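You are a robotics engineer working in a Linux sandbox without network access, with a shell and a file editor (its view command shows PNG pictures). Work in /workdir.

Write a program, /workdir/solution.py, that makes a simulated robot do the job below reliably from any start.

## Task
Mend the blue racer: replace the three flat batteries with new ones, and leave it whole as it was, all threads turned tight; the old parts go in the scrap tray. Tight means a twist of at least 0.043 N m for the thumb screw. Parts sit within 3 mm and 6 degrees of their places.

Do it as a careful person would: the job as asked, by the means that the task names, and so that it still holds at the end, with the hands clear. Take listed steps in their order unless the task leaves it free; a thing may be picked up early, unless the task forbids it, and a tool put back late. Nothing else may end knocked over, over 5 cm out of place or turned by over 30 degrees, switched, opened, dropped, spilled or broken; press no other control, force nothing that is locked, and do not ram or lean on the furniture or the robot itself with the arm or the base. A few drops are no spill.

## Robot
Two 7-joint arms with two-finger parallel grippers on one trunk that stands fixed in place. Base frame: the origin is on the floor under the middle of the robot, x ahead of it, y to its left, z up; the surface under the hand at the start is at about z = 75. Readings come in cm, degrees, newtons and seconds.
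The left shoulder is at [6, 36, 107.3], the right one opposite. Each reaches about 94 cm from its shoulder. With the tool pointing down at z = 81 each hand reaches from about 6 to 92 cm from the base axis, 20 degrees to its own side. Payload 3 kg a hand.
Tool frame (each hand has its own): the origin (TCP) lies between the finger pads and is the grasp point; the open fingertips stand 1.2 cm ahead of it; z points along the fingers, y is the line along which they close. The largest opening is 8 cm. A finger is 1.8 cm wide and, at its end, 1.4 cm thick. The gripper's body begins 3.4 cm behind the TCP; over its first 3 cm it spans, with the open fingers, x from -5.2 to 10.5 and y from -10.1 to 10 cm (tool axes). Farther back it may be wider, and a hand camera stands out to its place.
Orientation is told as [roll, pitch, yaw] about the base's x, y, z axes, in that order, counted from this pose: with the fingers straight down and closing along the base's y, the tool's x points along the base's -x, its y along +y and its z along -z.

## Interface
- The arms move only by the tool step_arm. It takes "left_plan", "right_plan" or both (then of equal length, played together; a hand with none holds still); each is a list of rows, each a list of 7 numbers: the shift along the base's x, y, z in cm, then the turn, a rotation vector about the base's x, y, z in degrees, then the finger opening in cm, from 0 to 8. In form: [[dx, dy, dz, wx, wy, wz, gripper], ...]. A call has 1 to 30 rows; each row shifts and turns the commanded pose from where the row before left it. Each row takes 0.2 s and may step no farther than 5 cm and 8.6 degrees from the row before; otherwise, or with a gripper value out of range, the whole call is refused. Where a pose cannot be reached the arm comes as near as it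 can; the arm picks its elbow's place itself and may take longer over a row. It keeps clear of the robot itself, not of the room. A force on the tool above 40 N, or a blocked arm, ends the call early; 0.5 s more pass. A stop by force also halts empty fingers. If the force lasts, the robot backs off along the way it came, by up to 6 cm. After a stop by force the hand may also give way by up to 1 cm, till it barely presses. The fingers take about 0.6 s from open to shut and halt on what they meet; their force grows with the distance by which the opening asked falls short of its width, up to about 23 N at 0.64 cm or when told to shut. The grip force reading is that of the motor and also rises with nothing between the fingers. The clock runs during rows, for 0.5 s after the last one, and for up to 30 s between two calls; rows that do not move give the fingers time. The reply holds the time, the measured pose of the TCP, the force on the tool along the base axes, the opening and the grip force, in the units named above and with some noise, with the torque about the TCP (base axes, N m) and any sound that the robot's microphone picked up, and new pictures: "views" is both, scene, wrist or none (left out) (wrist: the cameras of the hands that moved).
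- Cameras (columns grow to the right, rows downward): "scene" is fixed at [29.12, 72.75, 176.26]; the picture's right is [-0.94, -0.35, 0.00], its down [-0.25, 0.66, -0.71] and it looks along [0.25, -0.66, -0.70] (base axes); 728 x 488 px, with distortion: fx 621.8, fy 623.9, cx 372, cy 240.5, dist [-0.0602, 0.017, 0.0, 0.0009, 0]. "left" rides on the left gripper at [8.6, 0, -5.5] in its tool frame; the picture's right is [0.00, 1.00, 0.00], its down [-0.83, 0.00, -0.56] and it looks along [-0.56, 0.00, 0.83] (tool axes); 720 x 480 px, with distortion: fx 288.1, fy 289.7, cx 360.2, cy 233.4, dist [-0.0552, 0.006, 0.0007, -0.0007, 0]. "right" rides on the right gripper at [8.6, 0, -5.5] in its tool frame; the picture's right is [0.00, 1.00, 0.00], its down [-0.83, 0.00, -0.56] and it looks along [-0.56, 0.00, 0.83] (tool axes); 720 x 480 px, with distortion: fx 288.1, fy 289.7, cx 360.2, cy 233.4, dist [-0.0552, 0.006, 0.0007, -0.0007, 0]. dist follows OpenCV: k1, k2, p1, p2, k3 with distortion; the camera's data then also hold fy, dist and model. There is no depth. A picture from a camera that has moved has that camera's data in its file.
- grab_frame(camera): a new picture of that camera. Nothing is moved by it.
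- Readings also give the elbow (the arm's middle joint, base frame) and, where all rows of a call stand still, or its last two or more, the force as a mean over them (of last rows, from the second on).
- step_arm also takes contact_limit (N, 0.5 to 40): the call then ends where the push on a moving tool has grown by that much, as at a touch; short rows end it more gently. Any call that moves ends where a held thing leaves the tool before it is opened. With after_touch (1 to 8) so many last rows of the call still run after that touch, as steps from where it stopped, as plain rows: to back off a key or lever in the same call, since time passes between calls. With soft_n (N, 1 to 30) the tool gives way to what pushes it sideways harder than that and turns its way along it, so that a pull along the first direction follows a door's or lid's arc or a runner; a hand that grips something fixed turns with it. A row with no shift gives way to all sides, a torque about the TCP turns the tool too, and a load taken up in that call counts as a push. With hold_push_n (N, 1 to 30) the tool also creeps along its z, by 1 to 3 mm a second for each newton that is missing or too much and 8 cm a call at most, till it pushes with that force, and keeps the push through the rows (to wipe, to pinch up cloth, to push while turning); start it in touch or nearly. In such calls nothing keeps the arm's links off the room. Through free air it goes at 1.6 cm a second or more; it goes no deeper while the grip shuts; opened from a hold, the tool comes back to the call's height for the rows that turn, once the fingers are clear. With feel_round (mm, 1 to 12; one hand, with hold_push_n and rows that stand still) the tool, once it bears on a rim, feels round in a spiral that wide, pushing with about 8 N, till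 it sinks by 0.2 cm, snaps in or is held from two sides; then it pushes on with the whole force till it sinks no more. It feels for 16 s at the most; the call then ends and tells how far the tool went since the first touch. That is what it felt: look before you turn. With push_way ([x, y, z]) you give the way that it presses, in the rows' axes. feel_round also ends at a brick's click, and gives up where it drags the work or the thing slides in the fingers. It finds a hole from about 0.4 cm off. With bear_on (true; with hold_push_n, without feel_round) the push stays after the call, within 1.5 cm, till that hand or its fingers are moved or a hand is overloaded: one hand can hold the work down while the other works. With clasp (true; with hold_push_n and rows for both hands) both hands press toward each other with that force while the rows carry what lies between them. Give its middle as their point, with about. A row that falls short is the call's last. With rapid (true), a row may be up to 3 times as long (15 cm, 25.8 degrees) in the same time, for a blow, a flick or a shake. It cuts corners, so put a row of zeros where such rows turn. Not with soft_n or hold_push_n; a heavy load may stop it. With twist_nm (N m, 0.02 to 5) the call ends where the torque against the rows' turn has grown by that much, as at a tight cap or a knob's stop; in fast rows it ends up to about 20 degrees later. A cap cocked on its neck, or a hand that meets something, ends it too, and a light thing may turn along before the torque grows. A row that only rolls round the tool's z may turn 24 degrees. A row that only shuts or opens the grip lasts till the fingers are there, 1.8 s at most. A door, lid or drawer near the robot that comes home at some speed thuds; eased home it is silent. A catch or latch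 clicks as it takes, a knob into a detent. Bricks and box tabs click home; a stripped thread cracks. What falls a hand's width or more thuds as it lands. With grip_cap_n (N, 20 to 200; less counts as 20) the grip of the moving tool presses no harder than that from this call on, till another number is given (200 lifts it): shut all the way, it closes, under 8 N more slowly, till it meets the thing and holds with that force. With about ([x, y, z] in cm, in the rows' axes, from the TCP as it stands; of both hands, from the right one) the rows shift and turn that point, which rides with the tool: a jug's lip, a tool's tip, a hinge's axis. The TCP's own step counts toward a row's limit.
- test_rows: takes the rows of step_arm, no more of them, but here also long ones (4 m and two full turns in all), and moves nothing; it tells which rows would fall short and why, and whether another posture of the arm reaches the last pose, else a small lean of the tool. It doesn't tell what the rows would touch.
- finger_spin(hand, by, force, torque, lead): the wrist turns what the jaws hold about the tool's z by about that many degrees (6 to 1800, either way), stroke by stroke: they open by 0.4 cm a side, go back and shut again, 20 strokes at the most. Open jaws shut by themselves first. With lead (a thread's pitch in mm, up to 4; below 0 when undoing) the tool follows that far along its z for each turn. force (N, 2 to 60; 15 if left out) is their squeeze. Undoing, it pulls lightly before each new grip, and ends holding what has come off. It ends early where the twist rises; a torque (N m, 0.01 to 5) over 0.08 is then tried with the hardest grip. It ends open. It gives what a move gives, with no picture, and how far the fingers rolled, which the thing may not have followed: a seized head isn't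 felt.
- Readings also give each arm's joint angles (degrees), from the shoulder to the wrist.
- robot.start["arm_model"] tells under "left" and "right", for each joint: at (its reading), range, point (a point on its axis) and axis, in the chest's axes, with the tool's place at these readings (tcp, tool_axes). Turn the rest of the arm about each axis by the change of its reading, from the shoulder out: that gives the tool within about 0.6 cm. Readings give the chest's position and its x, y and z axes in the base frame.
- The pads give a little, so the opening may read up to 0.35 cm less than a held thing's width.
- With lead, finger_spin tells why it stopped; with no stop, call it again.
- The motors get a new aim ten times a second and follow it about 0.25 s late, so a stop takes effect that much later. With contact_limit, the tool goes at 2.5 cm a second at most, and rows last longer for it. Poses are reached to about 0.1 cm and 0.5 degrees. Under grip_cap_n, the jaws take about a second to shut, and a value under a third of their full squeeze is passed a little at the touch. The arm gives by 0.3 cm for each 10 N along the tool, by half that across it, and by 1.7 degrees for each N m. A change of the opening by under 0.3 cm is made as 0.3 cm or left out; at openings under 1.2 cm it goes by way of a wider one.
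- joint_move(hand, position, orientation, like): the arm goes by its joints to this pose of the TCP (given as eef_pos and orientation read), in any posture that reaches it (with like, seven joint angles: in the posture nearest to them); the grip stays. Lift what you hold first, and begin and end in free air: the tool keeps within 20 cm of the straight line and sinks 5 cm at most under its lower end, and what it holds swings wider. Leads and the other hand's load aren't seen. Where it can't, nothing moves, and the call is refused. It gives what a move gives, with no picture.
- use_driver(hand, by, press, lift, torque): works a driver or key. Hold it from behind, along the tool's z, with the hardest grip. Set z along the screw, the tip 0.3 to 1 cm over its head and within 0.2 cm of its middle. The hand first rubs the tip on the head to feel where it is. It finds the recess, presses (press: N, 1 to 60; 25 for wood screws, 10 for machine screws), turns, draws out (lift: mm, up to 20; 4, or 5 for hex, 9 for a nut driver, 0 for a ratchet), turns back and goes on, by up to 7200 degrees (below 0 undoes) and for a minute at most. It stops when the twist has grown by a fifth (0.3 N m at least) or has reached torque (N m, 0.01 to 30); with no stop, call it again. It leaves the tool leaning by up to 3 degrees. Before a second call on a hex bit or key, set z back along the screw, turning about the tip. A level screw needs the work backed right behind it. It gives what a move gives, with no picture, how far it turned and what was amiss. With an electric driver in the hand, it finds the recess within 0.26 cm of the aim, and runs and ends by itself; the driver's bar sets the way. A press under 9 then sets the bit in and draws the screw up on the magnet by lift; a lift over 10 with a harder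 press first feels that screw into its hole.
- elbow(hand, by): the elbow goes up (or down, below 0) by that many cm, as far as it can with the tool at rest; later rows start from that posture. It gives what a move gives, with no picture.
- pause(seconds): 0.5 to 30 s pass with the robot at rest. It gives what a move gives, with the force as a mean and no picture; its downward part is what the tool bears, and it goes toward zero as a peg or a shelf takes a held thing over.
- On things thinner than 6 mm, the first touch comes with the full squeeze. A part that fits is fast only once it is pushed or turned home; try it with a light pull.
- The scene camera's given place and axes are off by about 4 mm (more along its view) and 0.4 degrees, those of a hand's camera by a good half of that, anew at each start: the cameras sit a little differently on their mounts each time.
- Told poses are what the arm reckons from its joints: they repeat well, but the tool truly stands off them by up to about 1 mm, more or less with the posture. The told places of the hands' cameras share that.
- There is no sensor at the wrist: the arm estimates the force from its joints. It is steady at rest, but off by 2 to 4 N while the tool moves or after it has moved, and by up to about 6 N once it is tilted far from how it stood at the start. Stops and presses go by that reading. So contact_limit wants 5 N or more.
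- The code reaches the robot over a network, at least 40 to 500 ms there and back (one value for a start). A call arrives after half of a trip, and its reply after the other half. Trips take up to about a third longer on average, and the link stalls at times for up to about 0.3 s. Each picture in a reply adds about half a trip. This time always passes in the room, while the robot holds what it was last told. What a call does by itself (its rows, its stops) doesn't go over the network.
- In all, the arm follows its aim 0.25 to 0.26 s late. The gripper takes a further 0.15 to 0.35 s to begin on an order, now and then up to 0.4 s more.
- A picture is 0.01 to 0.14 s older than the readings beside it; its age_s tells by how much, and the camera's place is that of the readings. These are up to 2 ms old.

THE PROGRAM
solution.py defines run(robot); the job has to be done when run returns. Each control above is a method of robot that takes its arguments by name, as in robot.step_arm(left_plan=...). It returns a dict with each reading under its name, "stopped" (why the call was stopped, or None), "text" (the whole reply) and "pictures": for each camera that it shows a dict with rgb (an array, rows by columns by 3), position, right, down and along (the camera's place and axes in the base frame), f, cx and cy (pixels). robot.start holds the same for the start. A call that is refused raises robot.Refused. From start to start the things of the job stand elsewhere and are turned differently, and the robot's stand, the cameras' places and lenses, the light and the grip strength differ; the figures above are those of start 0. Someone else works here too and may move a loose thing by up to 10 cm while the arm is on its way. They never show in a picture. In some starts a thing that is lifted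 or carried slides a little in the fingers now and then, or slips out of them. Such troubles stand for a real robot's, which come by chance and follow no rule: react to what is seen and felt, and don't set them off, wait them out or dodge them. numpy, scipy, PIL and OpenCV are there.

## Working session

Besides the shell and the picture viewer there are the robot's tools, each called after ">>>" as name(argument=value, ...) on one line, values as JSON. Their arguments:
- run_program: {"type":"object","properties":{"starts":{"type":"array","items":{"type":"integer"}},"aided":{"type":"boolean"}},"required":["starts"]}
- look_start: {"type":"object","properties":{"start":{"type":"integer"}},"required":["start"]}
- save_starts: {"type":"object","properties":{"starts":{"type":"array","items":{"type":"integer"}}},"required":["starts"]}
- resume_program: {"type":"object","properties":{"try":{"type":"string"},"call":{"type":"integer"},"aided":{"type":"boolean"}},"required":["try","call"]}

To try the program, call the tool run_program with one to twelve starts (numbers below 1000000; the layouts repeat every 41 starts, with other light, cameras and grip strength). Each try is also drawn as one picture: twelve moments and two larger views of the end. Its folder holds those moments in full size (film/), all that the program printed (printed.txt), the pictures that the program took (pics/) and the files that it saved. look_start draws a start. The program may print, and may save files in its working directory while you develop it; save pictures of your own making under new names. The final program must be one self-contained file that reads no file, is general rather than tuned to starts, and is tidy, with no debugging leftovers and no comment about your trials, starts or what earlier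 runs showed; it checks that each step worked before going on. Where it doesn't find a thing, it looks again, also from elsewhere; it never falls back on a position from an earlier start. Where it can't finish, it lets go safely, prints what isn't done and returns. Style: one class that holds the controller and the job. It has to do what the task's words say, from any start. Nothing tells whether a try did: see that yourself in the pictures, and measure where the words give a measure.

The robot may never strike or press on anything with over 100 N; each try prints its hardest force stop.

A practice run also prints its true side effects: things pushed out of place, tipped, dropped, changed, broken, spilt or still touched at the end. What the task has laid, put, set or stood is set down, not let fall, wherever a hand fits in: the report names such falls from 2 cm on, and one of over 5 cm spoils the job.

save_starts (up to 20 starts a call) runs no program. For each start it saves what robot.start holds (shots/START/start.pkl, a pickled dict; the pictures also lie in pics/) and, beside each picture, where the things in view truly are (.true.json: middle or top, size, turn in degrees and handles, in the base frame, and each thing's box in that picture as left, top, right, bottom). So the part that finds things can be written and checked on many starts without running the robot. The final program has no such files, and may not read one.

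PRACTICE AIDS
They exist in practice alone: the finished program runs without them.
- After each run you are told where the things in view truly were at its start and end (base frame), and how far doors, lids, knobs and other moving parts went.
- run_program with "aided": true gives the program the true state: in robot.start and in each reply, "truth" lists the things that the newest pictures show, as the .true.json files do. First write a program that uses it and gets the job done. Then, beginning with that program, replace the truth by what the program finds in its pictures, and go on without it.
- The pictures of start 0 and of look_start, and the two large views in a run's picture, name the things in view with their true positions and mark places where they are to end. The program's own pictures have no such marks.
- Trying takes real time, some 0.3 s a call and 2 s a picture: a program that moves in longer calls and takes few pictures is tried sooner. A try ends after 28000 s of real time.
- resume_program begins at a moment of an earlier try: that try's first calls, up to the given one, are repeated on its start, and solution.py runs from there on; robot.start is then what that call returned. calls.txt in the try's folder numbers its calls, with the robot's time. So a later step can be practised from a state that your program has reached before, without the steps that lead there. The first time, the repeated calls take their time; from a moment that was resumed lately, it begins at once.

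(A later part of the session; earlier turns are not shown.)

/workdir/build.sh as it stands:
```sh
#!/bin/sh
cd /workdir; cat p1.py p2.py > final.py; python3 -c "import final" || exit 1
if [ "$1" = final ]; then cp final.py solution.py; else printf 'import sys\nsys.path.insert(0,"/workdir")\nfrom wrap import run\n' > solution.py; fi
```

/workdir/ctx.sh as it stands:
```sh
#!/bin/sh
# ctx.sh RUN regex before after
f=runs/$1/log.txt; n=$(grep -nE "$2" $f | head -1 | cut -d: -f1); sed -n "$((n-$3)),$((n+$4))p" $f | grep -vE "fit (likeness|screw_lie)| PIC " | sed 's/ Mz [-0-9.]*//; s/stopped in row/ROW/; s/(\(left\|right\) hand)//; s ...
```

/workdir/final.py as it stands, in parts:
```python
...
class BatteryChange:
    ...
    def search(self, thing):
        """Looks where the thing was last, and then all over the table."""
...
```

```bash
cd /workdir && ./ctx.sh 060_start302 "PRINT c582" 150 4 150 | grep -v "^ fit" | cut -c1-140 | head -90
```

```text
c503 878.9 l touch<lower<insert [78.27,5.81,85.92] [0.1,-0.6,89.8] Fz 1.6 w 1.52 j [31,-15,107] ROW 10 : F 
 LOWER the thumb screw 0.68
c504 879.9 l insert<start_screw [78.24,5.81,86.7] [0.1,-0.6,89.8] Fz -1.0 w 1.52 j [31,-15,107] 
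 GRASP the thumb screw [0.3,0.01,-0.76,180.0,-0.65] err ([0.02,-0.38,0.27],88.0,1)
c506 881.2 l settle<lower<insert [78.52,5.79,86.61] [0.1,-0.6,89.8] Fz -0.1 w 1.52 j [30,-15,107] 
c507 883.9 l touch<lower<insert [78.57,5.77,85.91] [0.1,-0.6,89.8] Fz 0.8 w 1.52 j [30,-15,107] ROW 10 : F 
 LOWER the thumb screw 0.6
c508 884.9 l insert<start_screw [78.56,5.78,86.67] [0.2,-0.6,89.8] Fz -1.0 w 1.52 j [30,-15,107] 
 GRASP the thumb screw [0.3,0.02,-0.7,180.0,-0.72] err ([0.04,-0.41,0.3],88.0,1)
c510 886.2 l settle<lower<insert [78.32,5.88,86.58] [0.1,-0.6,89.8] Fz -2.0 w 1.52 j [31,-15,107] 
c511 887.2 l settle<lower<insert [78.41,5.92,86.59] [0.1,-0.6,89.8] Fz -2.0 w 1.52 j [30,-15,107] 
c512 888.3 l settle<lower<insert [78.32,5.86,86.53] [0.1,-0.6,89.8] Fz -1.8 w 1.52 j [31,-15,107] 
c513 889.4 l settle<lower<insert [78.43,5.86,86.62] [0.1,-0.6,89.8] Fz -1.5 w 1.52 j [30,-15,107] 
c514 892.2 l touch<lower<insert [78.37,5.86,85.93] [0.1,-0.6,89.8] Fz -0.5 w 1.52 j [30,-15,107] ROW 11 : F 
 LOWER the thumb screw 0.68
c515 893.2 l insert<start_screw [78.36,5.88,86.68] [0.1,-0.6,89.8] Fz -0.5 w 1.52 j [31,-15,107] 
 GRASP the thumb screw [0.31,0.02,-0.69,179.99,-0.78] err ([0.04,-0.41,0.32],88.0,1)
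c517 894.5 l settle<lower<insert [78.51,5.73,86.58] [0.1,-0.6,89.8] Fz -0.6 w 1.52 j [30,-15,107] 
c518 895.6 l settle<lower<insert [78.51,5.73,86.58] [0.1,-0.6,89.8] Fz -0.7 w 1.52 j [30,-15,107] 
c519 896.6 l settle<lower<insert [78.51,5.74,86.46] [0.1,-0.6,89.8] Fz -1.5 w 1.52 j [30,-15,107] 
c520 897.7 l settle<lower<insert [78.51,5.75,86.57] [0.1,-0.6,89.8] Fz -1.5 w 1.52 j [30,-15,107] 
c521 900.4 l touch<lower<insert [78.53,5.71,85.93] [0.1,-0.6,89.8] Fz -0.7 w 1.52 j [30,-15,107] ROW 11 : F 
 LOWER the thumb screw 0.69
c522 901.5 l insert<start_screw [78.51,5.73,86.74] [0.2,-0.6,89.8] Fz 0.2 w 1.52 j [30,-15,107] 
 GRASP the thumb screw [0.31,0.02,-0.75,179.99,-0.84] err ([0.09,-0.36,0.32],88.0,1)
c524 902.8 l settle<lower<insert [78.43,5.69,86.65] [0.1,-0.6,89.8] Fz 0.7 w 1.52 j [30,-15,107] 
c525 903.8 l settle<lower<insert [78.42,5.7,86.63] [0.1,-0.6,89.8] Fz 0.7 w 1.52 j [30,-15,107] 
c526 904.8 l settle<lower<insert [78.36,5.75,86.52] [0.1,-0.6,89.8] Fz 0.6 w 1.52 j [31,-15,107] 
c527 905.9 l settle<lower<insert [78.35,5.75,86.65] [0.1,-0.6,89.8] Fz 0.2 w 1.52 j [31,-15,107] 
c528 908.6 l touch<lower<insert [78.32,5.76,85.93] [0.1,-0.6,89.8] Fz 1.6 w 1.52 j [30,-15,107] ROW 10 : F 
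 LOWER the thumb screw 0.63
c529 909.6 l insert<start_screw [78.35,5.67,86.67] [0.1,-0.6,89.8] Fz -0.2 w 1.52 j [31,-15,107] 
 GRASP the thumb screw [0.31,0.02,-0.71,179.99,-0.92] err ([0.03,-0.42,0.29],88.0,1)
c531 910.9 l settle<lower<insert [78.47,5.93,86.65] [0.1,-0.6,89.8] Fz -0.7 w 1.52 j [30,-15,107] 
c532 912.0 l settle<lower<insert [78.49,5.84,86.55] [0.1,-0.6,89.8] Fz -0.2 w 1.52 j [30,-15,107] 
c533 914.7 l touch<lower<insert [78.52,5.85,85.92] [0.1,-0.6,89.8] Fz -0.3 w 1.52 j [30,-14,107] ROW 11 : F 
 LOWER the thumb screw 0.66
c534 915.8 l insert<start_screw [78.51,5.87,86.72] [0.1,-0.6,89.8] Fz 0.0 w 1.52 j [30,-15,107] 
 GRASP the thumb screw [0.31,0.02,-0.73,179.99,-0.98] err ([0.08,-0.32,0.32],88.0,1)
c536 917.0 l settle<lower<insert [78.49,5.94,86.63] [0.1,-0.6,89.8] Fz 1.2 w 1.52 j [30,-15,107] 
c537 918.1 l settle<lower<insert [78.45,6.0,86.58] [0.1,-0.6,89.8] Fz 1.5 w 1.52 j [30,-15,107] 
c538 920.6 l touch<lower<insert [78.42,6.02,85.93] [0.1,-0.6,89.8] Fz 3.5 w 1.52 j [30,-14,107] ROW 10 : F 
 LOWER the thumb screw 0.65
c539 921.7 l insert<start_screw [78.42,6.03,86.73] [0.1,-0.6,89.8] Fz -0.1 w 1.52 j [30,-15,107] 
 GRASP the thumb screw [0.31,0.03,-0.71,179.99,-1.1] err ([0.09,-0.36,0.35],88.0,1)
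c541 923.0 l settle<lower<insert [78.47,5.54,86.55] [0.3,-1.1,89.8] Fz 0.1 w 1.52 j [30,-15,108] 
c542 924.0 l settle<lower<insert [78.47,5.55,86.54] [0.3,-1.1,89.8] Fz 0.1 w 1.52 j [30,-15,108] 
c543 925.1 l settle<lower<insert [78.43,5.65,86.51] [0.3,-1.1,89.8] Fz 1.0 w 1.52 j [30,-15,107] 
c544 926.1 l settle<lower<insert [78.43,5.65,86.52] [0.3,-1.1,89.8] Fz 0.9 w 1.52 j [30,-15,107] 
c545 930.0 l touch<lower<insert [78.44,5.51,85.52] [0.2,-1.1,89.8] Fz -0.2 w 1.52 j [30,-14,108] ROW 16 : F 
 LOWER the thumb screw 0.27
c546 931.2 l insert<start_screw [78.48,5.58,86.32] [0.3,-1.1,89.8] Fz -0.3 w 1.52 j [30,-15,108] 
 GRASP the thumb screw [0.31,0.03,-0.73,179.99,-1.19] err ([0.04,-0.29,0.32],87.0,2)
c548 932.5 l settle<lower<insert [78.19,5.78,86.57] [0.3,-1.0,89.8] Fz 0.1 w 1.52 j [31,-15,107] 
c549 933.5 l settle<lower<insert [78.19,5.79,86.55] [0.3,-1.1,89.8] Fz 0.1 w 1.52 j [31,-15,107] 
c550 934.6 l settle<lower<insert [78.28,5.76,86.63] [0.3,-1.0,89.8] Fz 0.5 w 1.52 j [31,-15,107] 
c551 935.6 l settle<lower<insert [78.27,5.77,86.6] [0.3,-1.1,89.8] Fz 0.4 w 1.52 j [31,-15,107] 
c552 938.2 l touch<lower<insert [78.25,5.8,85.91] [0.3,-1.1,89.8] Fz 1.7 w 1.52 j [31,-15,107] ROW 10 : F 
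 LOWER the thumb screw 0.63
c553 939.2 l insert<start_screw [78.24,5.8,86.66] [0.3,-1.1,89.8] Fz 0.1 w 1.52 j [31,-15,107] 
 GRASP the thumb screw [0.31,0.03,-0.73,179.99,-1.3] err ([0.0,-0.27,0.26],87.0,2)
c555 940.5 l settle<lower<insert [78.63,5.76,86.6] [0.3,-1.1,89.8] Fz -1.2 w 1.52 j [30,-14,107] 
c556 943.3 l touch<lower<insert [78.62,5.77,85.93] [0.3,-1.1,89.8] Fz 0.4 w 1.52 j [30,-14,107] ROW 11 : F 
 LOWER the thumb screw 0.66
c557 944.3 l insert<start_screw [78.62,5.78,86.7] [0.3,-1.1,89.8] Fz 0.4 w 1.52 j [30,-14,107] 
 GRASP the thumb screw [0.32,0.03,-0.74,179.99,-1.41] err ([0.08,-0.29,0.29],87.0,2)
c559 945.6 l settle<lower<insert [78.36,5.91,86.59] [0.3,-1.1,89.8] Fz -0.6 w 1.52 j [30,-15,107] 
c560 946.7 l settle<lower<insert [78.36,5.91,86.59] [0.3,-1.1,89.8] Fz -0.6 w 1.52 j [30,-15,107] 
c561 947.7 l settle<lower<insert [78.23,5.93,86.62] [0.3,-1.0,89.8] Fz 0.1 w 1.52 j [30,-15,107] 
c562 948.8 l settle<lower<insert [78.37,5.91,86.55] [0.3,-1.1,89.8] Fz -0.7 w 1.52 j [30,-15,107] 
c563 951.4 l touch<lower<insert [78.37,5.89,85.92] [0.3,-1.1,89.8] Fz 1.2 w 1.52 j [30,-14,107] ROW 10 : F 
 LOWER the thumb screw 0.63
c564 952.4 l insert<start_screw [78.28,5.9,86.78] [0.3,-1.0,89.8] Fz -0.5 w 1.52 j [30,-15,107] 
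 GRASP the thumb screw [0.32,0.03,-0.78,179.99,-1.6] err ([0.04,-0.27,0.33],87.0,2)
c566 953.7 l settle<lower<insert [78.55,5.68,86.54] [0.5,-1.5,89.8] Fz -0.4 w 1.52 j [30,-15,108] 
c567 954.8 l settle<lower<insert [78.6,5.62,86.61] [0.1,-1.7,89.8] Fz 0.1 w 1.52 j [30,-15,108] 
c568 957.7 l touch<lower<insert [78.7,5.61,85.9] [0.1,-1.7,89.8] Fz -0.2 w 1.52 j [30,-15,108] ROW 12 : F 
 LOWER the thumb screw 0.58
c569 958.8 l insert<start_screw [78.69,5.61,86.61] [0.1,-1.7,89.8] Fz 0.6 w 1.52 j [30,-15,108] 
 GRASP the thumb screw [0.32,0.04,-0.65,179.99,-1.68] err ([0.05,-0.35,0.29],87.0,1)
c571 960.0 l settle<lower<insert [78.32,5.62,86.56] [0.1,-1.7,89.8] Fz 0.0 w 1.52 j [31,-15,108] 
c572 961.1 l settle<lower<insert [78.32,5.62,86.56] [0.1,-1.7,89.8] Fz 0.1 w 1.52 j [31,-15,108] 
c573 962.1 l settle<lower<insert [78.27,5.67,86.51] [0.1,-1.7,89.8] Fz -0.8 w 1.52 j [31,-15,108] 
c574 963.2 l settle<lower<insert [78.26,5.67,86.49] [0.1,-1.7,89.8] Fz -0.8 w 1.52 j [31,-15,108] 
c575 965.7 l touch<lower<insert [78.33,5.66,85.91] [0.1,-1.7,89.8] Fz 1.0 w 1.52 j [31,-15,108] ROW 9 : F 
 LOWER the thumb screw 0.71
c576 966.7 l insert<start_screw [78.27,5.63,86.71] [0.1,-1.7,89.8] Fz -0.7 w 1.52 j [31,-15,108] 
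 GRASP the thumb screw [0.32,0.04,-0.74,179.99,-1.75] err ([0.03,-0.33,0.3],87.0,1)
c578 968.0 l settle<lower<insert [78.64,5.87,86.58] [0.1,-1.7,89.8] Fz -1.0 w 1.52 j [30,-15,108] 
c579 969.0 l settle<lower<insert [78.57,5.93,86.59] [0.1,-1.7,89.8] Fz 0.2 w 1.52 j [30,-15,108] 
```

```bash
cd /workdir && n=$(grep -n "STEP 13" runs/060_start302/log.txt | cut -d: -f1); sed -n "$n,$((n+62))p" runs/060_start302/log.txt | grep -v " PIC " | sed 's/ Mz [-0-9.]*//; s/stopped in row/ROW/; s/  */ /g; s/, /,/g' | cut -c1-150; echo ......; ./ctx.sh 060_start302 "PRINT c582" 1 70 130 | grep -v "^ fit" | head -60
```

```text
STEP 13 start_screw
 PLAN the thumb screw left [67.25,1.79,79.19,-120.0,0.0] cost 1.2 (0.5,0,0,0)
c464 822.9 l travel<reach_for<take [78.46,11.97,88.73] [0.2,0.0,-90.3] Fz 0.9 w 7.35 j [9,13,-66] 
c465 826.3 l travel<reach_for<take [67.24,1.79,88.67] [0.3,0.1,-119.8] Fz -1.0 w 2.85 j [12,20,-80] 
 fit see<sight [88] m 0.97 d [0.03,0.1,-0.0,0.0,0.0]
 SEE the thumb screw True [67.11,1.59,78.49,-0.22,0.05] err ([0.11,0.09,0.21],-122.0,0)
c467 830.4 l descend<reach_for<take [67.25,1.86,81.47] [0.3,0.1,-119.7] Fz 0.3 w 2.85 j [13,18,-79] 
 fit see<sight [89] m 0.99 d [0.04,0.05,-0.0,-0.0,0.0]
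 SEE the thumb screw True [67.15,1.64,78.48,-0.22,0.05] err ([0.15,0.14,0.21],-122.0,0)
c469 831.8 l settle<reach_for<take [67.36,2.02,80.71] [0.3,0.1,-119.7] Fz 1.0 w 2.85 j [13,18,-79] 
c470 832.8 l settle<reach_for<take [67.33,1.97,80.7] [0.3,0.1,-119.7] Fz 0.5 w 2.85 j [13,18,-79] 
c471 835.3 l reach_for<take<start_screw [67.29,1.94,79.15] [0.3,0.1,-119.7] Fz -0.4 w 2.85 j [13,18,-79] 
c472 836.3 l settle<reach_for<take [67.3,1.94,79.16] [0.3,0.1,-119.7] Fz -0.4 w 2.85 j [13,18,-79] 
c473 838.4 l close_on<pick<take [67.29,1.94,79.15] [0.3,0.1,-119.7] Fz -0.3 w 1.52 j [13,18,-79] 
 fit see_grasp<look [90] m 0.97 d [0.02,0.03,-0.02,-0.0,-0.05]
 GRASP the thumb screw [0.29,0.0,-0.69,180.0,-0.05] err ([0.15,0.18,0.19],-122.0,0)
c475 840.2 l pick<take<start_screw [67.3,1.96,80.81] [0.3,0.1,-119.7] Fz -0.5 w 1.52 j [13,18,-79] 
c476 842.1 l carry<travel<insert [67.34,1.95,87.76] [0.3,0.0,-119.7] Fz -0.8 w 1.52 j [12,20,-80] 
c477 848.6 l carry<travel<insert [78.42,5.75,87.9] [0.4,0.1,89.8] Fz -0.2 w 1.52 j [30,-15,107] 
 fit see_grasp<look [91] m 0.83 d [-0.0,0.0,-0.01,-0.0,-0.16]
 fit see_grasp<look [91] m 0.83 d [-0.0,0.0,0.19,-0.0,-0.15]
 fit see_grasp<look [91] m 0.05 d [-0.0,-0.0,-0.02,0.0,-0.0]
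 GRASP the thumb screw [0.3,0.0,-0.7,180.0,-0.21] err ([0.11,-0.36,0.33],88.0,1)
 fit see_car<insert [91] m 1.0 d [-0.02,0.0,0.0,0.0,0.0]
 CAR True [78.43,12.03,83.17,89.98,-0.0]
c479 849.9 l descend<insert<start_screw [78.43,5.93,87.49] [0.4,0.1,89.8] Fz 0.5 w 1.52 j [30,-15,106] 
 fit see_grasp<look [92] m 0.75 d [-0.0,0.0,-0.06,-0.0,-0.11]
 fit see_grasp<look [92] m 0.75 d [-0.0,0.0,0.14,-0.0,-0.11]
 fit see_grasp<look [92] m 0.75 d [-0.0,0.0,0.34,-0.0,-0.1]
 GRASP the thumb screw [0.3,0.01,-0.75,180.0,-0.32] err ([0.12,-0.38,0.36],88.0,1)
 fit see_car<insert [92] m 1.0 d [-0.01,-0.01,0.0,0.0,0.0]
 CAR True [78.42,12.01,83.17,89.98,-0.0]
c481 851.4 l settle<lower<insert [78.46,5.82,86.49] [0.4,0.1,89.8] Fz -1.0 w 1.52 j [30,-15,107] 
c482 852.4 l settle<lower<insert [78.45,5.8,86.6] [0.4,0.0,89.8] Fz 0.0 w 1.52 j [30,-15,107] 
c483 855.4 l touch<lower<insert [78.47,5.82,85.93] [0.4,0.0,89.8] Fz 0.5 w 1.52 j [30,-15,107] ROW 12 (left hand): the force on the tool changed 
 LOWER the thumb screw 0.62
c484 856.4 l insert<start_screw [78.43,5.82,86.67] [0.4,0.0,89.8] Fz 0.7 w 1.52 j [30,-15,107] 
 fit see_grasp<look [93] m 0.86 d [-0.0,0.0,0.03,-0.0,-0.1]
 fit see_grasp<look [93] m 0.86 d [-0.0,0.0,0.23,-0.0,-0.08]
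 fit see_grasp<look [93] m 0.11 d [-0.0,-0.0,0.03,0.0,0.01]
 GRASP the thumb screw [0.3,0.01,-0.72,180.0,-0.41] err ([0.01,-0.38,0.27],88.0,1)
c486 857.7 l settle<lower<insert [78.44,5.82,86.68] [0.4,0.1,89.8] Fz 0.7 w 1.52 j [30,-15,107] 
c487 858.7 l settle<lower<insert [78.4,5.9,86.62] [0.4,0.1,89.8] Fz 1.6 w 1.52 j [30,-15,106] 
c488 859.8 l settle<lower<insert [78.4,5.9,86.6] [0.4,0.0,89.8] Fz 1.6 w 1.52 j [30,-15,106] 
c489 862.6 l touch<lower<insert [78.4,5.93,85.93] [0.4,0.0,89.8] Fz 0.9 w 1.52 j [30,-14,106] ROW 11 (left hand): the force on the tool changed 
 LOWER the thumb screw 0.66
c490 863.6 l insert<start_screw [78.41,5.93,86.74] [0.4,0.0,89.8] Fz 0.1 w 1.52 j [30,-15,106] 
 fit see_grasp<look [94] m 0.77 d [-0.0,0.0,0.04,-0.0,-0.12]
 fit see_grasp<look [94] m 0.78 d [-0.0,0.0,0.24,-0.0,-0.12]
 fit see_grasp<look [94] m 0.08 d [0.0,0.0,0.03,0.0,0.01]
 GRASP the thumb screw [0.3,0.01,-0.69,180.0,-0.53] err ([0.09,-0.37,0.38],88.0,1)
c492 864.9 l settle<lower<insert [78.37,5.7,86.52] [0.1,-0.6,89.8] Fz 0.3 w 1.52 j [31,-15,107] 
c493 865.9 l settle<lower<insert [78.48,5.73,86.5] [0.1,-0.6,89.8] Fz 1.3 w 1.52 j [30,-15,107] 
c494 867.0 l settle<lower<insert [78.38,5.65,86.56] [0.1,-0.6,89.8] Fz 0.2 w 1.52 j [31,-15,107] 
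c495 868.0 l settle<lower<insert [78.49,5.72,86.56] [0.1,-0.6,89.8] Fz 0.4 w 1.52 j [30,-15,107] 
c496 870.8 l touch<lower<insert [78.52,5.69,85.93] [0.1,-0.6,89.8] Fz 0.7 w 1.52 j [30,-15,107] ROW 11 (left hand): the force on the tool changed 
......
 GRASP the thumb screw [0.33,0.04,-0.73,179.99,-1.94] err ([0.06,-0.34,0.34],86.0,1)
PRINT c582 the thumb screw does not go into its place
c583 974.3 l carry<travel<lay [78.6,5.91,87.17] [0.1,-1.7,89.8] Fz -0.6 w 1.52 j [30,-15,108] 
c584 979.6 l carry<travel<lay [65.45,19.46,87.21] [0.1,-59.8,-0.4] Fz 0.9 w 1.52 j [98,-72,-65] 
 GRASP the thumb screw [0.31,0.04,-0.74,179.99,-2.09] err ([-0.17,-0.21,0.6],-7.0,56)
c586 983.9 l lay<clear_hand [65.44,19.53,79.41] [0.1,-59.7,-0.4] Fz 1.2 w 1.52 j [96,-66,-68] 
c587 985.0 l settle<lower<lay [65.36,19.49,78.99] [0.1,-59.7,-0.5] Fz -0.3 w 1.52 j [96,-66,-67] 
c588 986.0 l settle<lower<lay [65.49,19.42,78.9] [0.1,-59.7,-0.4] Fz 1.3 w 1.52 j [96,-66,-67] 
c589 987.2 l settle<lower<lay [65.35,19.5,79.0] [0.1,-59.7,-0.4] Fz 1.8 w 1.52 j [96,-66,-67] 
c590 988.2 l settle<lower<lay [65.43,19.5,78.94] [0.1,-59.7,-0.4] Fz 1.0 w 1.52 j [96,-66,-67] 
c591 990.7 l touch<lower<lay [65.49,19.51,78.41] [0.0,-59.7,-0.4] Fz 1.2 w 1.52 j [97,-66,-64] ROW 9 : F 
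 LOWER the thumb screw 0.96
c592 992.2 l carry<travel<lay [65.44,19.52,82.84] [0.1,-59.7,-0.4] Fz 1.4 w 1.52 j [95,-67,-73] 
c593 993.6 l carry<travel<lay [65.43,13.46,82.85] [0.1,-59.7,-0.3] Fz 1.2 w 1.52 j [96,-66,-69] 
 GRASP the thumb screw [0.33,0.04,-0.73,179.99,-2.2] err ([-0.19,-0.11,0.55],-7.0,56)
c595 996.1 l lay<clear_hand [65.45,13.45,79.48] [0.1,-59.7,-0.4] Fz 2.5 w 1.52 j [95,-64,-69] 
c596 997.1 l settle<lower<lay [65.43,13.46,78.92] [-0.4,-60.3,0.1] Fz 1.9 w 1.52 j [95,-64,-69] 
c597 999.5 l touch<lower<lay [65.44,13.48,78.4] [-0.4,-60.3,0.1] Fz 1.8 w 1.52 j [95,-64,-69] ROW 8 : F 
 LOWER the thumb screw 0.97
c598 1001.6 l carry<travel<lay [65.4,13.51,87.32] [-0.4,-60.3,0.2] Fz 2.0 w 1.52 j [97,-68,-69] 
c599 1004.9 l carry<travel<lay [81.4,34.27,87.34] [0.0,-60.3,-90.0] Fz -0.5 w 1.52 j [18,-74,-120] 
 GRASP the thumb screw [0.29,0.04,-0.75,179.99,-2.15] err ([0.24,-0.01,0.32],-95.0,57)
c601 1008.5 l lay<clear_hand [81.39,34.2,81.45] [-0.2,-60.1,-89.9] Fz -1.6 w 1.52 j [13,-64,-123] ROW 14 : F 
PRINT c601 there is no room to lay the thumb screw down
c602 1009.8 l clear_hand [81.44,34.24,81.4] [-0.1,-60.0,-89.9] Fz 1.3 w 1.52 j [13,-64,-123] ROW 3 : F 
c603 1011.4 l release<clear_hand [81.45,34.27,81.42] [0.3,-60.1,-90.2] Fz -0.5 w 2.33 j [13,-64,-123] 
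c604 1012.9 l release<clear_hand [81.41,34.28,84.33] [0.4,-60.3,-90.3] Fz 1.4 w 2.33 j [15,-64,-123] 
c605 1014.3 l clear_hand [81.37,34.27,84.37] [0.3,-60.3,-90.3] Fz 0.0 w 3.13 j [15,-64,-123] 
c606 1016.1 l clear_hand [81.38,34.28,89.08] [0.3,-60.4,-90.2] Fz -1.6 w 3.13 j [16,-65,-122] 
c607 1017.8 l park<use<look_over [81.35,34.27,97.01] [0.3,-60.4,-90.2] Fz 0.1 w 3.13 j [17,-67,-118] 
c608 1021.6 l park<use<look_over [48.05,46.92,108.02] [-0.2,0.0,0.1] Fz 0.3 w 3.13 j [72,-118,-65] 
c609 1026.7 l park<use<look_over [48.06,46.96,108.04] [0.1,-0.1,0.2] Fz 0.4 w 3.13 j [-20,5,-16] 
c610 1028.6 l look_over<search<stand_screw [48.06,46.95,108.03] [0.1,-0.1,0.2] Fz 0.5 w 8.0 j [-20,5,-16] 
c611 1032.2 l travel<look_round<look_over [81.47,33.38,93.15] [0.1,0.0,59.9] Fz -0.4 w 8.0 j [-2,6,64] 
c613 1035.4 l travel<look_round<look_over [81.47,33.44,93.13] [0.0,-0.1,-20.2] Fz 0.8 w 8.0 j [-11,20,-10] 
c615 1038.7 l travel<look_round<look_over [81.51,33.47,93.18] [0.1,0.1,-99.8] Fz 0.9 w 8.0 j [-19,33,-85] 
c617 1042.0 l travel<look_round<look_over [81.45,33.47,93.16] [-0.2,-0.1,-179.8] Fz 0.9 w 8.0 j [-24,43,-162] 
```

```bash
cd /workdir && n=$(grep -n "STEP 3" runs/060_start302/log.txt | cut -d: -f1); m=$(grep -n "STEP 4" runs/060_start302/log.txt | cut -d: -f1); sed -n "$n,${m}p" runs/060_start302/log.txt | grep -v " PIC \|likeness\|screw_lie" | sed 's/ Mz [-0-9.]*//; s/stopped in row/ROW/; s/  */ /g; s/, /,/g' | cut -c1-140; grep -E "CAL" runs/060_start302/log.txt; echo; for d in runs/060* runs/057* runs/055* runs/054*; do n=$(grep -n "STEP 13" $d/log.txt | cut -d: -f1); echo $d $(sed -n "$n,\$p" $d/log.txt | grep -E "GRASP the thumb" | sed -n 3p | sed 's/.*screw//') $(sed -n "$n,\$p" $d/log.txt | grep -c "LOWER the thumb") $(sed -n "/STEP 3/,/STEP 4/p" $d/log.txt | grep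 -c "RECOGNISE"); done
```

```text
STEP 3 stand_screw
 PLAN the thumb screw left [78.45,5.65,85.27,90.0,0.0] cost 1.2 (0.5,0,0,0)
c136 301.6 l travel<reach_for<take [78.39,5.99,88.65] [-0.3,0.2,76.5] Fz 0.3 w 2.6 j [29,-13,94] 
c137 303.0 l travel<reach_for<take [78.49,5.66,88.62] [-0.2,0.2,90.1] Fz -0.9 w 2.91 j [30,-15,107] 
 fit see<sight [32] m 0.97 d [-0.07,0.08,-0.0,0.0,-0.0]
 SEE the thumb screw True [78.37,6.07,84.57,89.7,-0.0] err ([0.07,-0.03,0.1],-18.0,0)
c139 304.7 l descend<reach_for<take [78.33,5.69,87.62] [-0.3,0.2,90.0] Fz 0.6 w 2.91 j [31,-15,107] 
 fit see<sight [33] m 0.97 d [0.0,-0.02,-0.0,0.0,-0.0]
 SEE the thumb screw True [78.38,6.05,84.57,89.7,-0.0] err ([0.08,-0.05,0.1],-18.0,0)
c141 306.1 l settle<reach_for<take [78.39,5.7,86.77] [-0.3,0.2,90.0] Fz -0.5 w 2.91 j [30,-14,107] 
c142 308.6 l reach_for<take<stand_screw [78.38,5.73,85.23] [-0.3,0.2,90.0] Fz 1.0 w 2.91 j [30,-14,107] 
c143 309.6 l settle<reach_for<take [78.39,5.72,85.25] [-0.3,0.2,90.0] Fz 1.0 w 2.91 j [30,-14,107] 
c144 311.7 l close_on<pick<take [78.43,5.67,85.25] [-0.3,0.2,90.0] Fz 0.9 w 1.52 j [30,-14,107] 
 fit see_grasp<look [34] m 0.75 d [-0.0,-0.0,0.0,-0.0,-0.06]
 GRASP the thumb screw [0.38,0.0,-0.67,-0.0,-0.06] err ([0.13,-0.05,0.1],-16.0,0)
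c146 313.5 l pick<take<stand_screw [78.43,5.62,86.92] [-0.3,0.2,90.0] Fz -0.8 w 1.52 j [30,-14,107] 
c147 314.6 l carry<travel<insert [78.42,5.64,87.21] [-0.3,0.2,90.0] Fz -0.2 w 1.52 j [30,-14,107] 
c148 318.6 l carry<travel<insert [66.79,1.55,87.26] [-0.1,0.2,-15.1] Fz -1.3 w 1.52 j [26,3,16] 
 fit see_grasp<look [35] m 0.91 d [0.0,0.0,0.07,-0.0,-0.06]
 fit see_grasp<look [35] m 0.19 d [0.0,-0.0,-0.0,0.0,0.01]
 fit see_grasp<look [35] m 0.19 d [0.0,-0.0,0.18,-0.0,-0.01]
 GRASP the thumb screw [0.38,0.01,-0.6,-0.0,-0.11] err ([0.15,-0.04,-0.01],-122.0,0)
 fit see_car<insert [35] m 1.0 d [0.02,0.05,0.0,0.0,0.0]
 CAR True [78.5,11.94,83.17,89.7,-0.0]
c150 322.3 l descend<insert<stand_screw [66.83,1.6,81.17] [0.0,0.2,-15.3] Fz -0.2 w 1.52 j [26,3,16] 
 fit see_grasp<look [36] m 1.0 d [-0.0,0.0,-0.04,0.0,-0.07]
 fit see_grasp<look [36] m 1.0 d [0.0,0.0,0.16,-0.0,-0.08]
 fit see_grasp<look [36] m 0.19 d [0.0,-0.0,0.07,-0.0,0.01]
 GRASP the thumb screw [0.38,0.01,-0.64,-0.0,-0.19] err ([0.19,0.01,-0.05],-122.0,0)
 fit see_car<insert [36] m 1.0 d [-0.02,0.02,-0.0,-0.0,-0.0]
 CAR True [78.47,11.97,83.17,89.7,-0.0]
c152 323.8 l settle<lower<insert [66.79,1.6,80.31] [0.0,0.2,-15.3] Fz 0.6 w 1.52 j [26,3,16] 
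c153 328.0 l touch<lower<insert [66.82,1.59,78.95] [0.0,0.0,-15.3] Fz 4.4 w 1.52 j [26,3,16] 
 LOWER the thumb screw -0.04
c154 329.9 l release<stand_screw [66.81,1.6,78.95] [0.0,0.0,-15.3] Fz -1.0 w 2.91 j [26,3,16] 
c155 331.3 l release<stand_screw [66.8,1.64,81.6] [-0.1,0.0,-15.3] Fz -0.5 w 2.91 j [26,3,16] 
 fit see<stand_screw [37] m 0.72 d [-0.02,0.02,-0.0,-0.0,0.0]
 SEE the thumb screw True [67.15,1.55,78.34,89.7,-0.0] err ([0.15,0.05,0.07],-122.0,0)
c157 334.2 l look_over<search<stand_screw [66.8,1.63,81.61] [-0.1,0.0,-15.3] Fz -0.5 w 8.0 j [26,3,16] 
c158 335.7 l travel<look_round<look_over [66.81,1.64,88.7] [-0.1,0.0,-15.3] Fz 0.1 w 8.0 j [26,3,15] 
c159 338.7 l travel<look_round<look_over [67.16,1.53,93.09] [0.0,0.4,60.1] Fz -1.6 w 8.0 j [36,-9,85] 
c161 342.0 l travel<look_round<look_over [67.15,1.55,93.22] [-0.1,0.2,-20.0] Fz 0.3 w 8.0 j [25,4,11] 
c163 345.2 l travel<look_round<look_over [67.11,1.63,93.15] [0.0,0.1,-99.9] Fz -1.6 w 8.0 j [14,18,-63] 
c165 348.5 l travel<look_round<look_over [67.14,1.49,93.16] [-0.1,0.1,179.9] Fz 0.8 w 8.0 j [4,31,-137] 
 RECOGNISE the thumb screw 19 0.78 [-11,11,-5,-90,0] err [0.08,-0.01,0.21]
STEP 4 remove_cover
   CAL left [0.13, 0.09, 0.05, 0.14, 0.07, -0.44] [78.34, 11.93, 83.17, 89.7, -0.0]
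   CAL right [0.15, 0.16, -0.16, 0.1, -0.24, -0.1] [78.21, 12.05, 83.12, 90.13, -0.0]

runs/060_start102 [0.37, -0.01, -0.67, -0.0, 0.17] err ([-0.07, 0.03, -0.04], -42.0, 0) 2 0
runs/060_start103 [0.37, 0.0, -0.75, 0.0, 0.05] err ([0.01, -0.01, -0.09], -23.0, 1) 1 0
runs/060_start104 [0.34, 0.01, -0.6, 0.0, -0.05] err ([0.02, -0.06, 0.04], -20.0, 2) 1 0
runs/060_start105 [0.39, -0.01, -0.67, -0.0, 0.18] err ([-0.06, -0.04, -0.01], -43.0, 0) 1 0
runs/060_start106 [0.35, 0.01, -0.56, -0.0, 0.1] err ([0.04, -0.1, 0.09], -38.0, 0) 1 0
runs/060_start107 [0.38, -0.01, -0.69, 0.0, -0.03] err ([-0.03, 0.09, -0.05], -49.0, 1) 1 0
runs/060_start108 [0.31, 0.0, -0.67, 180.0, -0.01] err ([-0.05, -0.04, -0.05], 0.0, 0) 1 0
runs/060_start109 [0.31, -0.01, -0.7, -0.0, -0.24] err ([-0.06, 0.15, -0.03], -26.0, 0) 2 0
runs/060_start110 [0.38, 0.0, -0.59, -0.0, -0.0] err ([0.01, 0.01, 0.03], -15.0, 1) 1 0
runs/060_start111 [0.35, -0.01, -0.85, 0.0, 0.06] err ([0.0, 0.0, -0.0], -45.0, 0) 1 0
runs/060_start301 [0.37, -0.01, -0.67, -0.0, -0.07] err ([0.01, 0.04, 0.07], -16.0, 0) 1 0
runs/060_start302 [0.3, 0.01, -0.75, 180.0, -0.32] err ([0.12, -0.38, 0.36], 88.0, 1) 27 1
runs/057_start100 [0.36, -0.0, -0.65, -0.0, -0.03] err ([0.06, 0.05, -0.01], -43.0, 0) 1 0
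runs/057_start101 [0.29, 0.01, -0.67, 0.0, 0.15] err ([0.07, -0.08, 0.12], -45.0, 1) 1 0
runs/057_start89 [0.37, -0.01, -0.74, -0.0, -0.16] err ([-0.01, 0.02, -0.0], -16.0, 1) 1 0
runs/057_start90 [0.39, 0.01, -0.71, 0.0, 0.07] err ([0.05, -0.04, 0.05], -19.0, 3) 1 0
runs/057_start91 [0.3, -0.0, -0.69, -0.0, 0.21] err ([-0.03, -0.02, -0.04], -22.0, 3) 1 0
runs/057_start93 [0.34, 0.0, -0.7, 180.0, 0.23] err ([0.03, -0.01, -0.0], -43.0, 1) 2 1
runs/057_start94 [0.4, 0.01, -0.66, 0.0, 0.07] err ([0.13, -0.07, 0.03], -44.0, 1) 1 0
runs/057_start95 [0.32, -0.01, -0.62, -0.0, -0.1] err ([0.05, 0.13, 0.08], -46.0, 0) 1 0
runs/057_start96 [0.33, 0.0, -0.73, 0.0, 0.08] err ([0.08, 0.12, -0.02], -105.0, 0) 1 0
runs/057_start97 [0.43, 0.01, -0.67, 180.0, 0.06] err ([0.03, 0.05, 0.14], -88.0, 1) 1 1
runs/057_start98 [0.32, -0.01, -0.66, 0.0, -0.14] err ([0.01, 0.03, -0.07], -78.0, 0) 1 0
runs/057_start99 [0.29, -0.0, -0.6, -0.0, 0.05] err ([0.03, 0.01, 0.01], -70.0, 1) 1 0
runs/055_start77 [0.4, -0.0, -0.71, -0.0, 0.01] err ([-0.02, -0.09, 0.02], -50.0, 0) 1 0
runs/055_start78 [0.36, 0.01, -0.63, -0.0, -0.03] err ([0.11, -0.23, 0.18], -45.0, 0) 1 0
runs/055_start79 [0.37, -0.0, -0.67, 180.0, -0.09] err ([-0.01, -0.06, 0.04], -38.0, 1) 1 1
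runs/055_start80 [0.35, 0.01, -0.66, 0.0, 0.15] err ([-0.04, -0.11, 0.03], -42.0, 0) 1 0
runs/055_start81 [0.33, -0.0, -0.67, -0.0, 0.0] err ([-0.05, -0.04, 0.06], -16.0, 0) 1 1
runs/055_start82 [0.23, -0.01, -0.75, -0.0, 0.2] err ([0.0, 0.02, -0.1], -54.0, 3) 1 0
runs/055_start83 [0.3, 0.01, -0.68, -0.0, -0.13] err ([0.02, -0.03, 0.02], -20.0, 0) 11 0
runs/055_start84 [0.38, -0.01, -0.71, -0.0, -0.01] err ([0.03, -0.01, -0.03], -22.0, 0) 1 0
runs/055_start85 [0.37, 0.01, -0.61, -0.0, 0.07] err ([-0.03, -0.0, -0.01], -69.0, 0) 1 0
runs/055_start86 [0.33, 0.0, -0.69, -0.0, 0.16] err ([-0.03, -0.06, 0.02], -42.0, 1) 3 0
runs/055_start87 [0.34, 0.0, -0.67, -0.0, 0.07] err ([-0.01, 0.08, -0.02], -24.0, 0) 1 0
runs/055_start88 [0.34, -0.0, -0.71, 0.0, 0.25] err ([-0.01, -0.03, -0.05], -22.0, 2) 1 0
runs/054_start65 [0.35, -0.0, -0.64, -0.0, 0.26] err ([0.01, 0.01, -0.06], -45.0, 1) 1 0
runs/054_start66 [0.38, 0.01, -0.72, -0.0, 0.27] err ([-0.02, 0.02, -0.05], -73.0, 0) 1 0
runs/054_start67 [0.03, 0.01, -0.99, -180.0, -0.15] err ([0.04, -0.05, 0.0], -39.0, 1) 1 0
runs/054_start68 [0.38, -0.01, -0.73, -0.0, -0.11] err ([-0.08, 0.13, -0.0], -26.0, 0) 1 0
runs/054_start69 [0.35, 0.01, -0.63, -0.0, -0.05] err ([-0.07, 0.03, -0.01], -46.0, 0) 1 0
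runs/054_start70 [0.34, 0.01, -0.68, 0.0, 0.1] err ([0.11, 0.1, 0.01], -46.0, 2) 1 0
runs/054_start71 [0.36, -0.01, -0.77, -0.0, 0.02] err ([-0.03, -0.05, -0.03], -23.0, 0) 1 0
runs/054_start72 [0.35, -0.01, -0.68, -0.0, -0.17] err ([-0.11, -0.02, -0.03], -41.0, 0) 1 0
runs/054_start73 [0.36, -0.0, -0.68, 0.0, 0.11] err ([0.05, 0.0, 0.03], -55.0, 0) 1 0
runs/054_start74 [0.38, 0.0, -0.72, 0.0, 0.24] err ([0.01, -0.11, 0.06], 59.0, 1) 1 5
runs/054_start75 [0.43, 0.0, -0.74, -0.0, -0.1] err ([0.08, 0.01, 0.04], -52.0, 1) 1 0
runs/054_start76 [0.35, 0.0, -0.6, 0.0, 0.15] err ([-0.01, -0.02, 0.01], -68.0, 0) 1 0
```

```bash
cd /workdir && cat > solution.py <<'EOF'
def run(robot):
    print(robot.start["stopped"]); print(robot.start["text"][:700])
    robot.grab_frame(camera="left")
    print([ (t["name"], t["centre"], t["yaw"], t["tilt"]) for t in robot.grab_frame(camera="left").get("truth", []) if "fresh" in t["name"]])
EOF
```

```text
(no output)
```

>>> resume_program(try="058_start301", call=432, aided=true)

```text
start 301: the program ran to its end; ended at 763 s after 2 calls; force stops 1, the hardest at 40 N; side effects: none; picture: runs/061_start301/film.png
truly, at the start (base frame, cm): fresh battery middle [54.3, -9.7, 77.7], turned -90.0 degrees; fresh battery middle [54.3, -13.5, 77.7], turned -90.0 degrees; fresh battery middle [54.3, -17.3, 77.7], turned -90.0 degrees; cell cover middle [63.3, 6.1, 83.6], turned -90.0 degrees; thumb screw middle [63.3, 1.1, 83.5], turned -90.0 degrees; rally scrap top [55.5, 27.7, 76.8], turned -90.0 degrees; blue racer middle [63.3, 6.8, 80.5], turned -90.0 degrees; scrap tray middle [55.5, 27.7, 77.9], turned -90.0 degrees; blue racer leaflet middle [84.3, -15.7, 88.3], turned -90.0 degrees; battery job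 board middle [60.5, 7.0, 78.6], turned -90.0 degrees; screwdriver middle [79.2, 31.3, 75.8], turned -70.0 degrees; test button middle [85.0, 17.0, 77.0], slid to -0.0 (shut 0.0, open 0.3); battery tester middle [89.0, 17.0, 76.5], turned -90.0 degrees
truly, at the end (base frame, cm): fresh battery middle [63.2, 9.4, 83.0], turned -90.0 degrees; fresh battery middle [63.3, 4.5, 83.0], turned -90.0 degrees; fresh battery middle [63.3, 6.9, 83.0], turned 90.0 degrees; cell cover middle [66.4, -14.6, 76.9], turned -90.0 degrees; thumb screw middle [52.0, -3.6, 77.7], turned -62.0 degrees; flat battery middle [54.7, 27.8, 77.5], turned -180.0 degrees; flat battery middle [57.3, 27.8, 77.5], turned -177.0 degrees; flat battery middle [53.2, 27.9, 77.5], turned 1.0 degrees; rally scrap top [55.6, 27.8, 76.8], turned -90.0 degrees; blue racer middle [63.3, 6.8, 80.5], turned -90.0 degrees; battery job board middle [60.5, 7.0, 78.6], turned -90.0 degrees; scrap tray middle [55.6, 27.8, 77.9], turned -90.0 degrees; test button middle [85.0, 17.0, 77.0], slid to -0.0 (shut 0.0, open 0.3); battery tester middle [89.0, 17.0, 76.5], turned -90.0 degrees; screwdriver middle [79.2, 31.3, 75.8], turned -70.0 degrees; blue racer leaflet middle [84.3, -15.7, 88.3], turned -90.0 degrees
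truly, parts that move: test button slides from 0 (shut) to 3 (open) mm: -0 at the start, -0 to -0 on the way, -0 at the end; charger switch slides from 0 (shut) to 14 (open) mm: 0 at the start, 0 to 0 on the way, 0 at the end; green box lid turns from 0 (shut) to 115 (open) degrees: -0 at the start, -0 to -0 on the way, -0 at the end
None
time: 762.4
left_eef_pos: [63.3, 9.34, 84.33]
left_orientation: [0.0, 0.0, -90.5]
left_wrist_force: [1.2, 1.6, 0.3]
left_mean force: [1.13, 1.46, 0.36]
left_moment: [-0.16, 0.22, 0.04]
left_width: 6.62
left_grip_force: 0.0
left_joint angles: [1.0, 35.3, 25.3, 108.0, -22.0, 41.4, -51.5]
left_elbow: [30.3, 32.0, 128.81]
right_eef_pos: [48.12, -46.92, 108.04]
right_orientation: [0.1, -0.2, 0.0]
right_wrist_force: [-0.1, 0.2, 2.1]
right_mean force: [-0.13, 0.08, 2.08]
right_moment: [-0.07, -0.02, 0.04]
right_width: 0.79
right_grip_force: 0.1
right_joint angles: [-14.1, -20.0, -0.4, 138.5, -0.1, 61.3, -14.5]
right_elbow: [2.99, -35.3, 139.81]
left joints allow a turn about the tool's z of: [180.0
[('fresh battery', [63.2, 9.4, 83.0], -90.0, 0), ('fresh battery', [63.3, 4.5, 83.0], -90.0, 0), ('fresh battery', [63.3, 6.9, 83.0], 90.0, 0)]
```

```bash
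cd /workdir && ./build.sh; cat > t21.py <<'EOF'
import re,glob,numpy as np
rows=[]
for d in sorted(glob.glob('runs/0[456]*_start*/log.txt')):
    if d.split('/')[1][:3] not in ('041','043','048','054','055','057','060'): continue
    L=open(d).read().split('\n');step=0;g=None;low=[];car=None
    for i,l in enumerate(L):
        if l.startswith('STEP'): step=int(l.split()[1]);low=[]
        if step in (9,10,11):
            if 'LOWER a new' in l: low.append(float(l.split()[-1]))
            if 'PRINT' in l: print(d.split('/')[1],step,l,low)
            if 'SEE a new battery' in l and low and 'fill' in L[i-1]:
                rows.append((d.split('/')[1],step,low[:],l))
print(len(rows),[ (r[0],r[1],r[2]) for r in rows if len(r[2])>1])
for r in rows[-9:]: print(r)
E=[]
for r in rows:
    m=re.search(r'\[(.*?)\] err \(\[(.*?)\], (.*?), (.*?)\)',r[3])
    if m: E.append((r[1],*eval(m[1])[:3],*eval(m[2]),float(m[4])))
E=np.array(E);print('tilts',np.unique(E[:,-1],return_counts=True))
EOF
python3 t21.py
```

```text
043_start42 11 PRINT c413 a new battery does not lie in its slot [-0.06]
043_start47 11 PRINT c393 a new battery does not lie in its slot [-0.06]
054_start68 10 PRINT c383 a new battery does not lie in its slot [-0.11]
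249 [('043_start37', 10, [0.48, -0.17]), ('043_start42', 11, [-0.06, -0.08]), ('043_start47', 11, [-0.06, -0.37]), ('048_start59', 9, [0.44, -0.15]), ('054_start68', 10, [-0.11, -0.37])]
('060_start111', 9, [-0.17], '   SEE a new battery True [73.35, 7.07, 83.04, 179.87, -0.0] err ([-0.05, 0.07, 0.04], 90.0, 41)')
('060_start111', 10, [-0.24], '   SEE a new battery True [73.16, 4.31, 83.04, 0.17, 0.0] err ([0.06, -0.09, 0.04], -90.0, 23)')
('060_start111', 11, [-0.09], '   SEE a new battery True [73.25, 9.3, 83.04, -0.45, 0.0] err ([0.05, -0.1, 0.04], -91.0, 0)')
('060_start301', 9, [0.02], '   SEE a new battery True [63.44, 7.07, 83.05, -179.77, -0.0] err ([-0.06, 0.07, 0.05], 90.0, 19)')
('060_start301', 10, [0.01], '   SEE a new battery True [63.29, 4.52, 83.05, 0.21, 0.0] err ([0.09, 0.12, 0.05], -90.0, 0)')
('060_start301', 11, [-0.03], '   SEE a new battery True [63.3, 9.55, 83.05, 0.03, 0.0] err ([0.1, 0.05, 0.05], -90.0, 0)')
('060_start302', 9, [0.1], '   SEE a new battery True [78.36, 12.42, 83.07, 179.17, 0.0] err ([-0.04, 0.32, -0.23], 92.0, 13)')
('060_start302', 10, [-0.06], '   SEE a new battery True [78.41, 9.25, 83.07, -0.62, -0.0] err ([0.11, -0.35, 0.07], -91.0, 22)')
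('060_start302', 11, [-0.14], '   SEE a new battery True [78.4, 14.31, 83.07, 0.44, -0.0] err ([0.1, -0.29, 0.07], -89.0, 23)')
tilts (array([ 0.,  1.,  2.,  3.,  4.,  5.,  6.,  7.,  8.,  9., 10., 11., 12.,
       13., 14., 15., 16., 17., 18., 19., 20., 21., 22., 23., 24., 26.,
       30., 31., 36., 40., 41., 43., 44., 45., 46., 50., 63., 67.]), array([65,  9,  6,  4,  4,  1,  1,  3,  4,  1,  1,  1,  1,  5,  3,  2,  3,
        4,  2,  5,  5,  2, 43, 44,  1,  2,  1,  1,  1,  1,  1,  1,  1, 16,
        1,  1,  1,  1]))
```

```bash
cd /workdir && for r in 043_start42 043_start47 054_start68; do echo == $r; n=$(grep -n "does not lie in its slot" runs/$r/log.txt | head -1 | cut -d: -f1); sed -n "$((n-7)),$((n+60))p" runs/$r/log.txt | grep -E "SEE|RECOG|PLAN|PRINT|touch|close_on|lift_out|LOWER" | sed 's/ Mz [-0-9.]*//; s/stopped in row/ROW/; s/  */ /g; s/, /,/g; s/ j \[.*//' | cut -c1-120 | head -20; done
```

```text
== 043_start42
c410 698.2 r touch<lower<insert [78.34,4.04,84.58] [-0.2,-16.1,90.2] Fz 3.1 w 4.95
 LOWER a new battery -0.06
 SEE a new battery True [78.36,4.68,83.06,0.11,0.0] err ([0.16,0.18,0.06],-90.0,23)
PRINT c413 a new battery does not lie in its slot
 RECOGNISE a new battery 19 0.79 [3,0,0,-89,1] err [0.21,-0.08,0.12]
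 PLAN a new battery left [78.41,4.42,84.66,-88.91,0.0] cost 13.5 (-0.37,90,0,0)
 SEE a new battery True [78.41,4.3,83.12,-0.06,0.77] err ([0.21,-0.2,0.12],-90.0,23)
 SEE a new battery True [78.4,4.35,83.12,-0.16,0.77] err ([0.2,-0.15,0.12],-90.0,23)
c437 745.8 l touch<lift_out<pick [78.39,4.62,84.36] [-0.1,-0.1,-89.8] Fz 1.5 w 6.15
c438 746.6 l lift_out<pick<take [78.4,4.62,84.37] [-0.1,-0.1,-89.8] Fz 1.6 w 6.15
c439 747.6 l settle<lift_out<pick [78.29,4.67,84.58] [-0.1,-0.2,-89.8] Fz -0.3 w 6.15
c440 748.6 l settle<lift_out<pick [78.32,4.57,84.66] [-0.1,-0.1,-89.8] Fz -1.3 w 6.15
c441 749.6 l settle<lift_out<pick [78.43,4.63,84.57] [-0.1,-0.2,-89.8] Fz 0.4 w 6.15
c442 750.6 l settle<lift_out<pick [78.31,4.59,84.66] [-0.1,-0.2,-89.8] Fz -0.2 w 6.15
c443 751.5 l settle<lift_out<pick [78.31,4.59,84.65] [-0.1,-0.1,-89.8] Fz -0.2 w 6.15
c444 753.8 l lift_out<pick<take [78.31,4.6,84.64] [-0.1,-0.1,-89.8] Fz -0.1 w 4.8
c445 755.0 l close_on<lift_out<pick [78.31,4.6,84.64] [-0.1,-0.1,-89.8] Fz -0.3 w 4.8
c446 757.1 l lift_out<pick<take [78.32,4.67,85.9] [-0.1,-0.1,-89.8] Fz 0.0 w 4.8
c447 759.4 l lift_out<pick<take [74.25,5.84,85.9] [-0.1,-0.2,-89.8] Fz 1.4 w 4.8
c448 761.6 l touch<lift_out<pick [74.25,5.71,85.45] [-0.1,-0.2,-89.9] Fz 1.2 w 4.8
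== 043_start47
c390 661.7 r touch<lower<insert [63.39,-0.65,84.54] [0.0,0.1,90.0] Fz 1.3 w 4.98
 LOWER a new battery -0.06
 SEE a new battery True [63.33,-0.18,83.04,1.24,0.0] err ([0.03,0.32,-0.26],-93.0,14)
PRINT c393 a new battery does not lie in its slot
 RECOGNISE a new battery 19 0.79 [3,0,0,-92,-10] err [0.03,-0.03,0.08]
 PLAN a new battery right [63.33,-0.53,84.53,87.41,0.0] cost 22.4 (-0.37,90,0,0)
 SEE a new battery True [63.33,-0.49,83.37,-3.34,-9.78] err ([0.03,0.01,0.09],-93.0,14)
 SEE a new battery True [63.32,-0.5,83.37,-4.31,-9.78] err ([0.02,-0.01,0.09],-93.0,14)
c413 698.9 r close_on<pick<take [63.34,-0.5,84.55] [0.1,0.0,86.0] Fz 0.0 w 4.94
c422 709.0 r touch<lower<insert [63.27,-0.54,84.61] [0.1,-0.1,89.5] Fz 2.9 w 4.94
 LOWER a new battery -0.37
 SEE a new battery True [63.24,-0.49,83.04,0.39,0.0] err ([0.04,0.11,0.04],-90.0,8)
c427 718.8 r touch<press_home<fill [63.36,-0.43,84.96] [0.1,-0.1,89.8] Fz 1.6 w 0.0
 PLAN the cover right [66.21,-23.73,77.8,89.7,0.0] cost 0.5 (0.33,0,0,0)
== 054_start68
 SEE a new battery True [73.32,-10.26,83.04,1.21,0.0] err ([0.02,0.34,-0.26],-92.0,7)
c382 686.8 r touch<press_home<fill [73.27,-10.5,85.36] [0.0,0.0,90.2] Fz -0.1 w 0.0
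PRINT c383 a new battery does not lie in its slot
 RECOGNISE a new battery 19 0.79 [-2,0,0,-93,-11] err [-0.04,0.08,0.07]
 PLAN a new battery right [73.26,-10.51,84.48,87.13,0.0] cost 23.4 (-0.37,90,0,0)
 SEE a new battery True [73.3,-10.53,83.35,-6.27,-10.56] err ([-0.01,0.06,0.07],-92.0,7)
 SEE a new battery True [73.36,-10.58,83.35,-5.83,-10.56] err ([0.06,0.01,0.07],-92.0,7)
c408 731.7 r close_on<pick<take [73.28,-10.48,84.55] [0.0,-0.1,83.6] Fz -0.5 w 4.86
c418 744.0 r touch<lower<insert [73.3,-10.54,84.76] [-0.1,0.0,90.0] Fz 0.2 w 4.81
 LOWER a new battery -0.37
```

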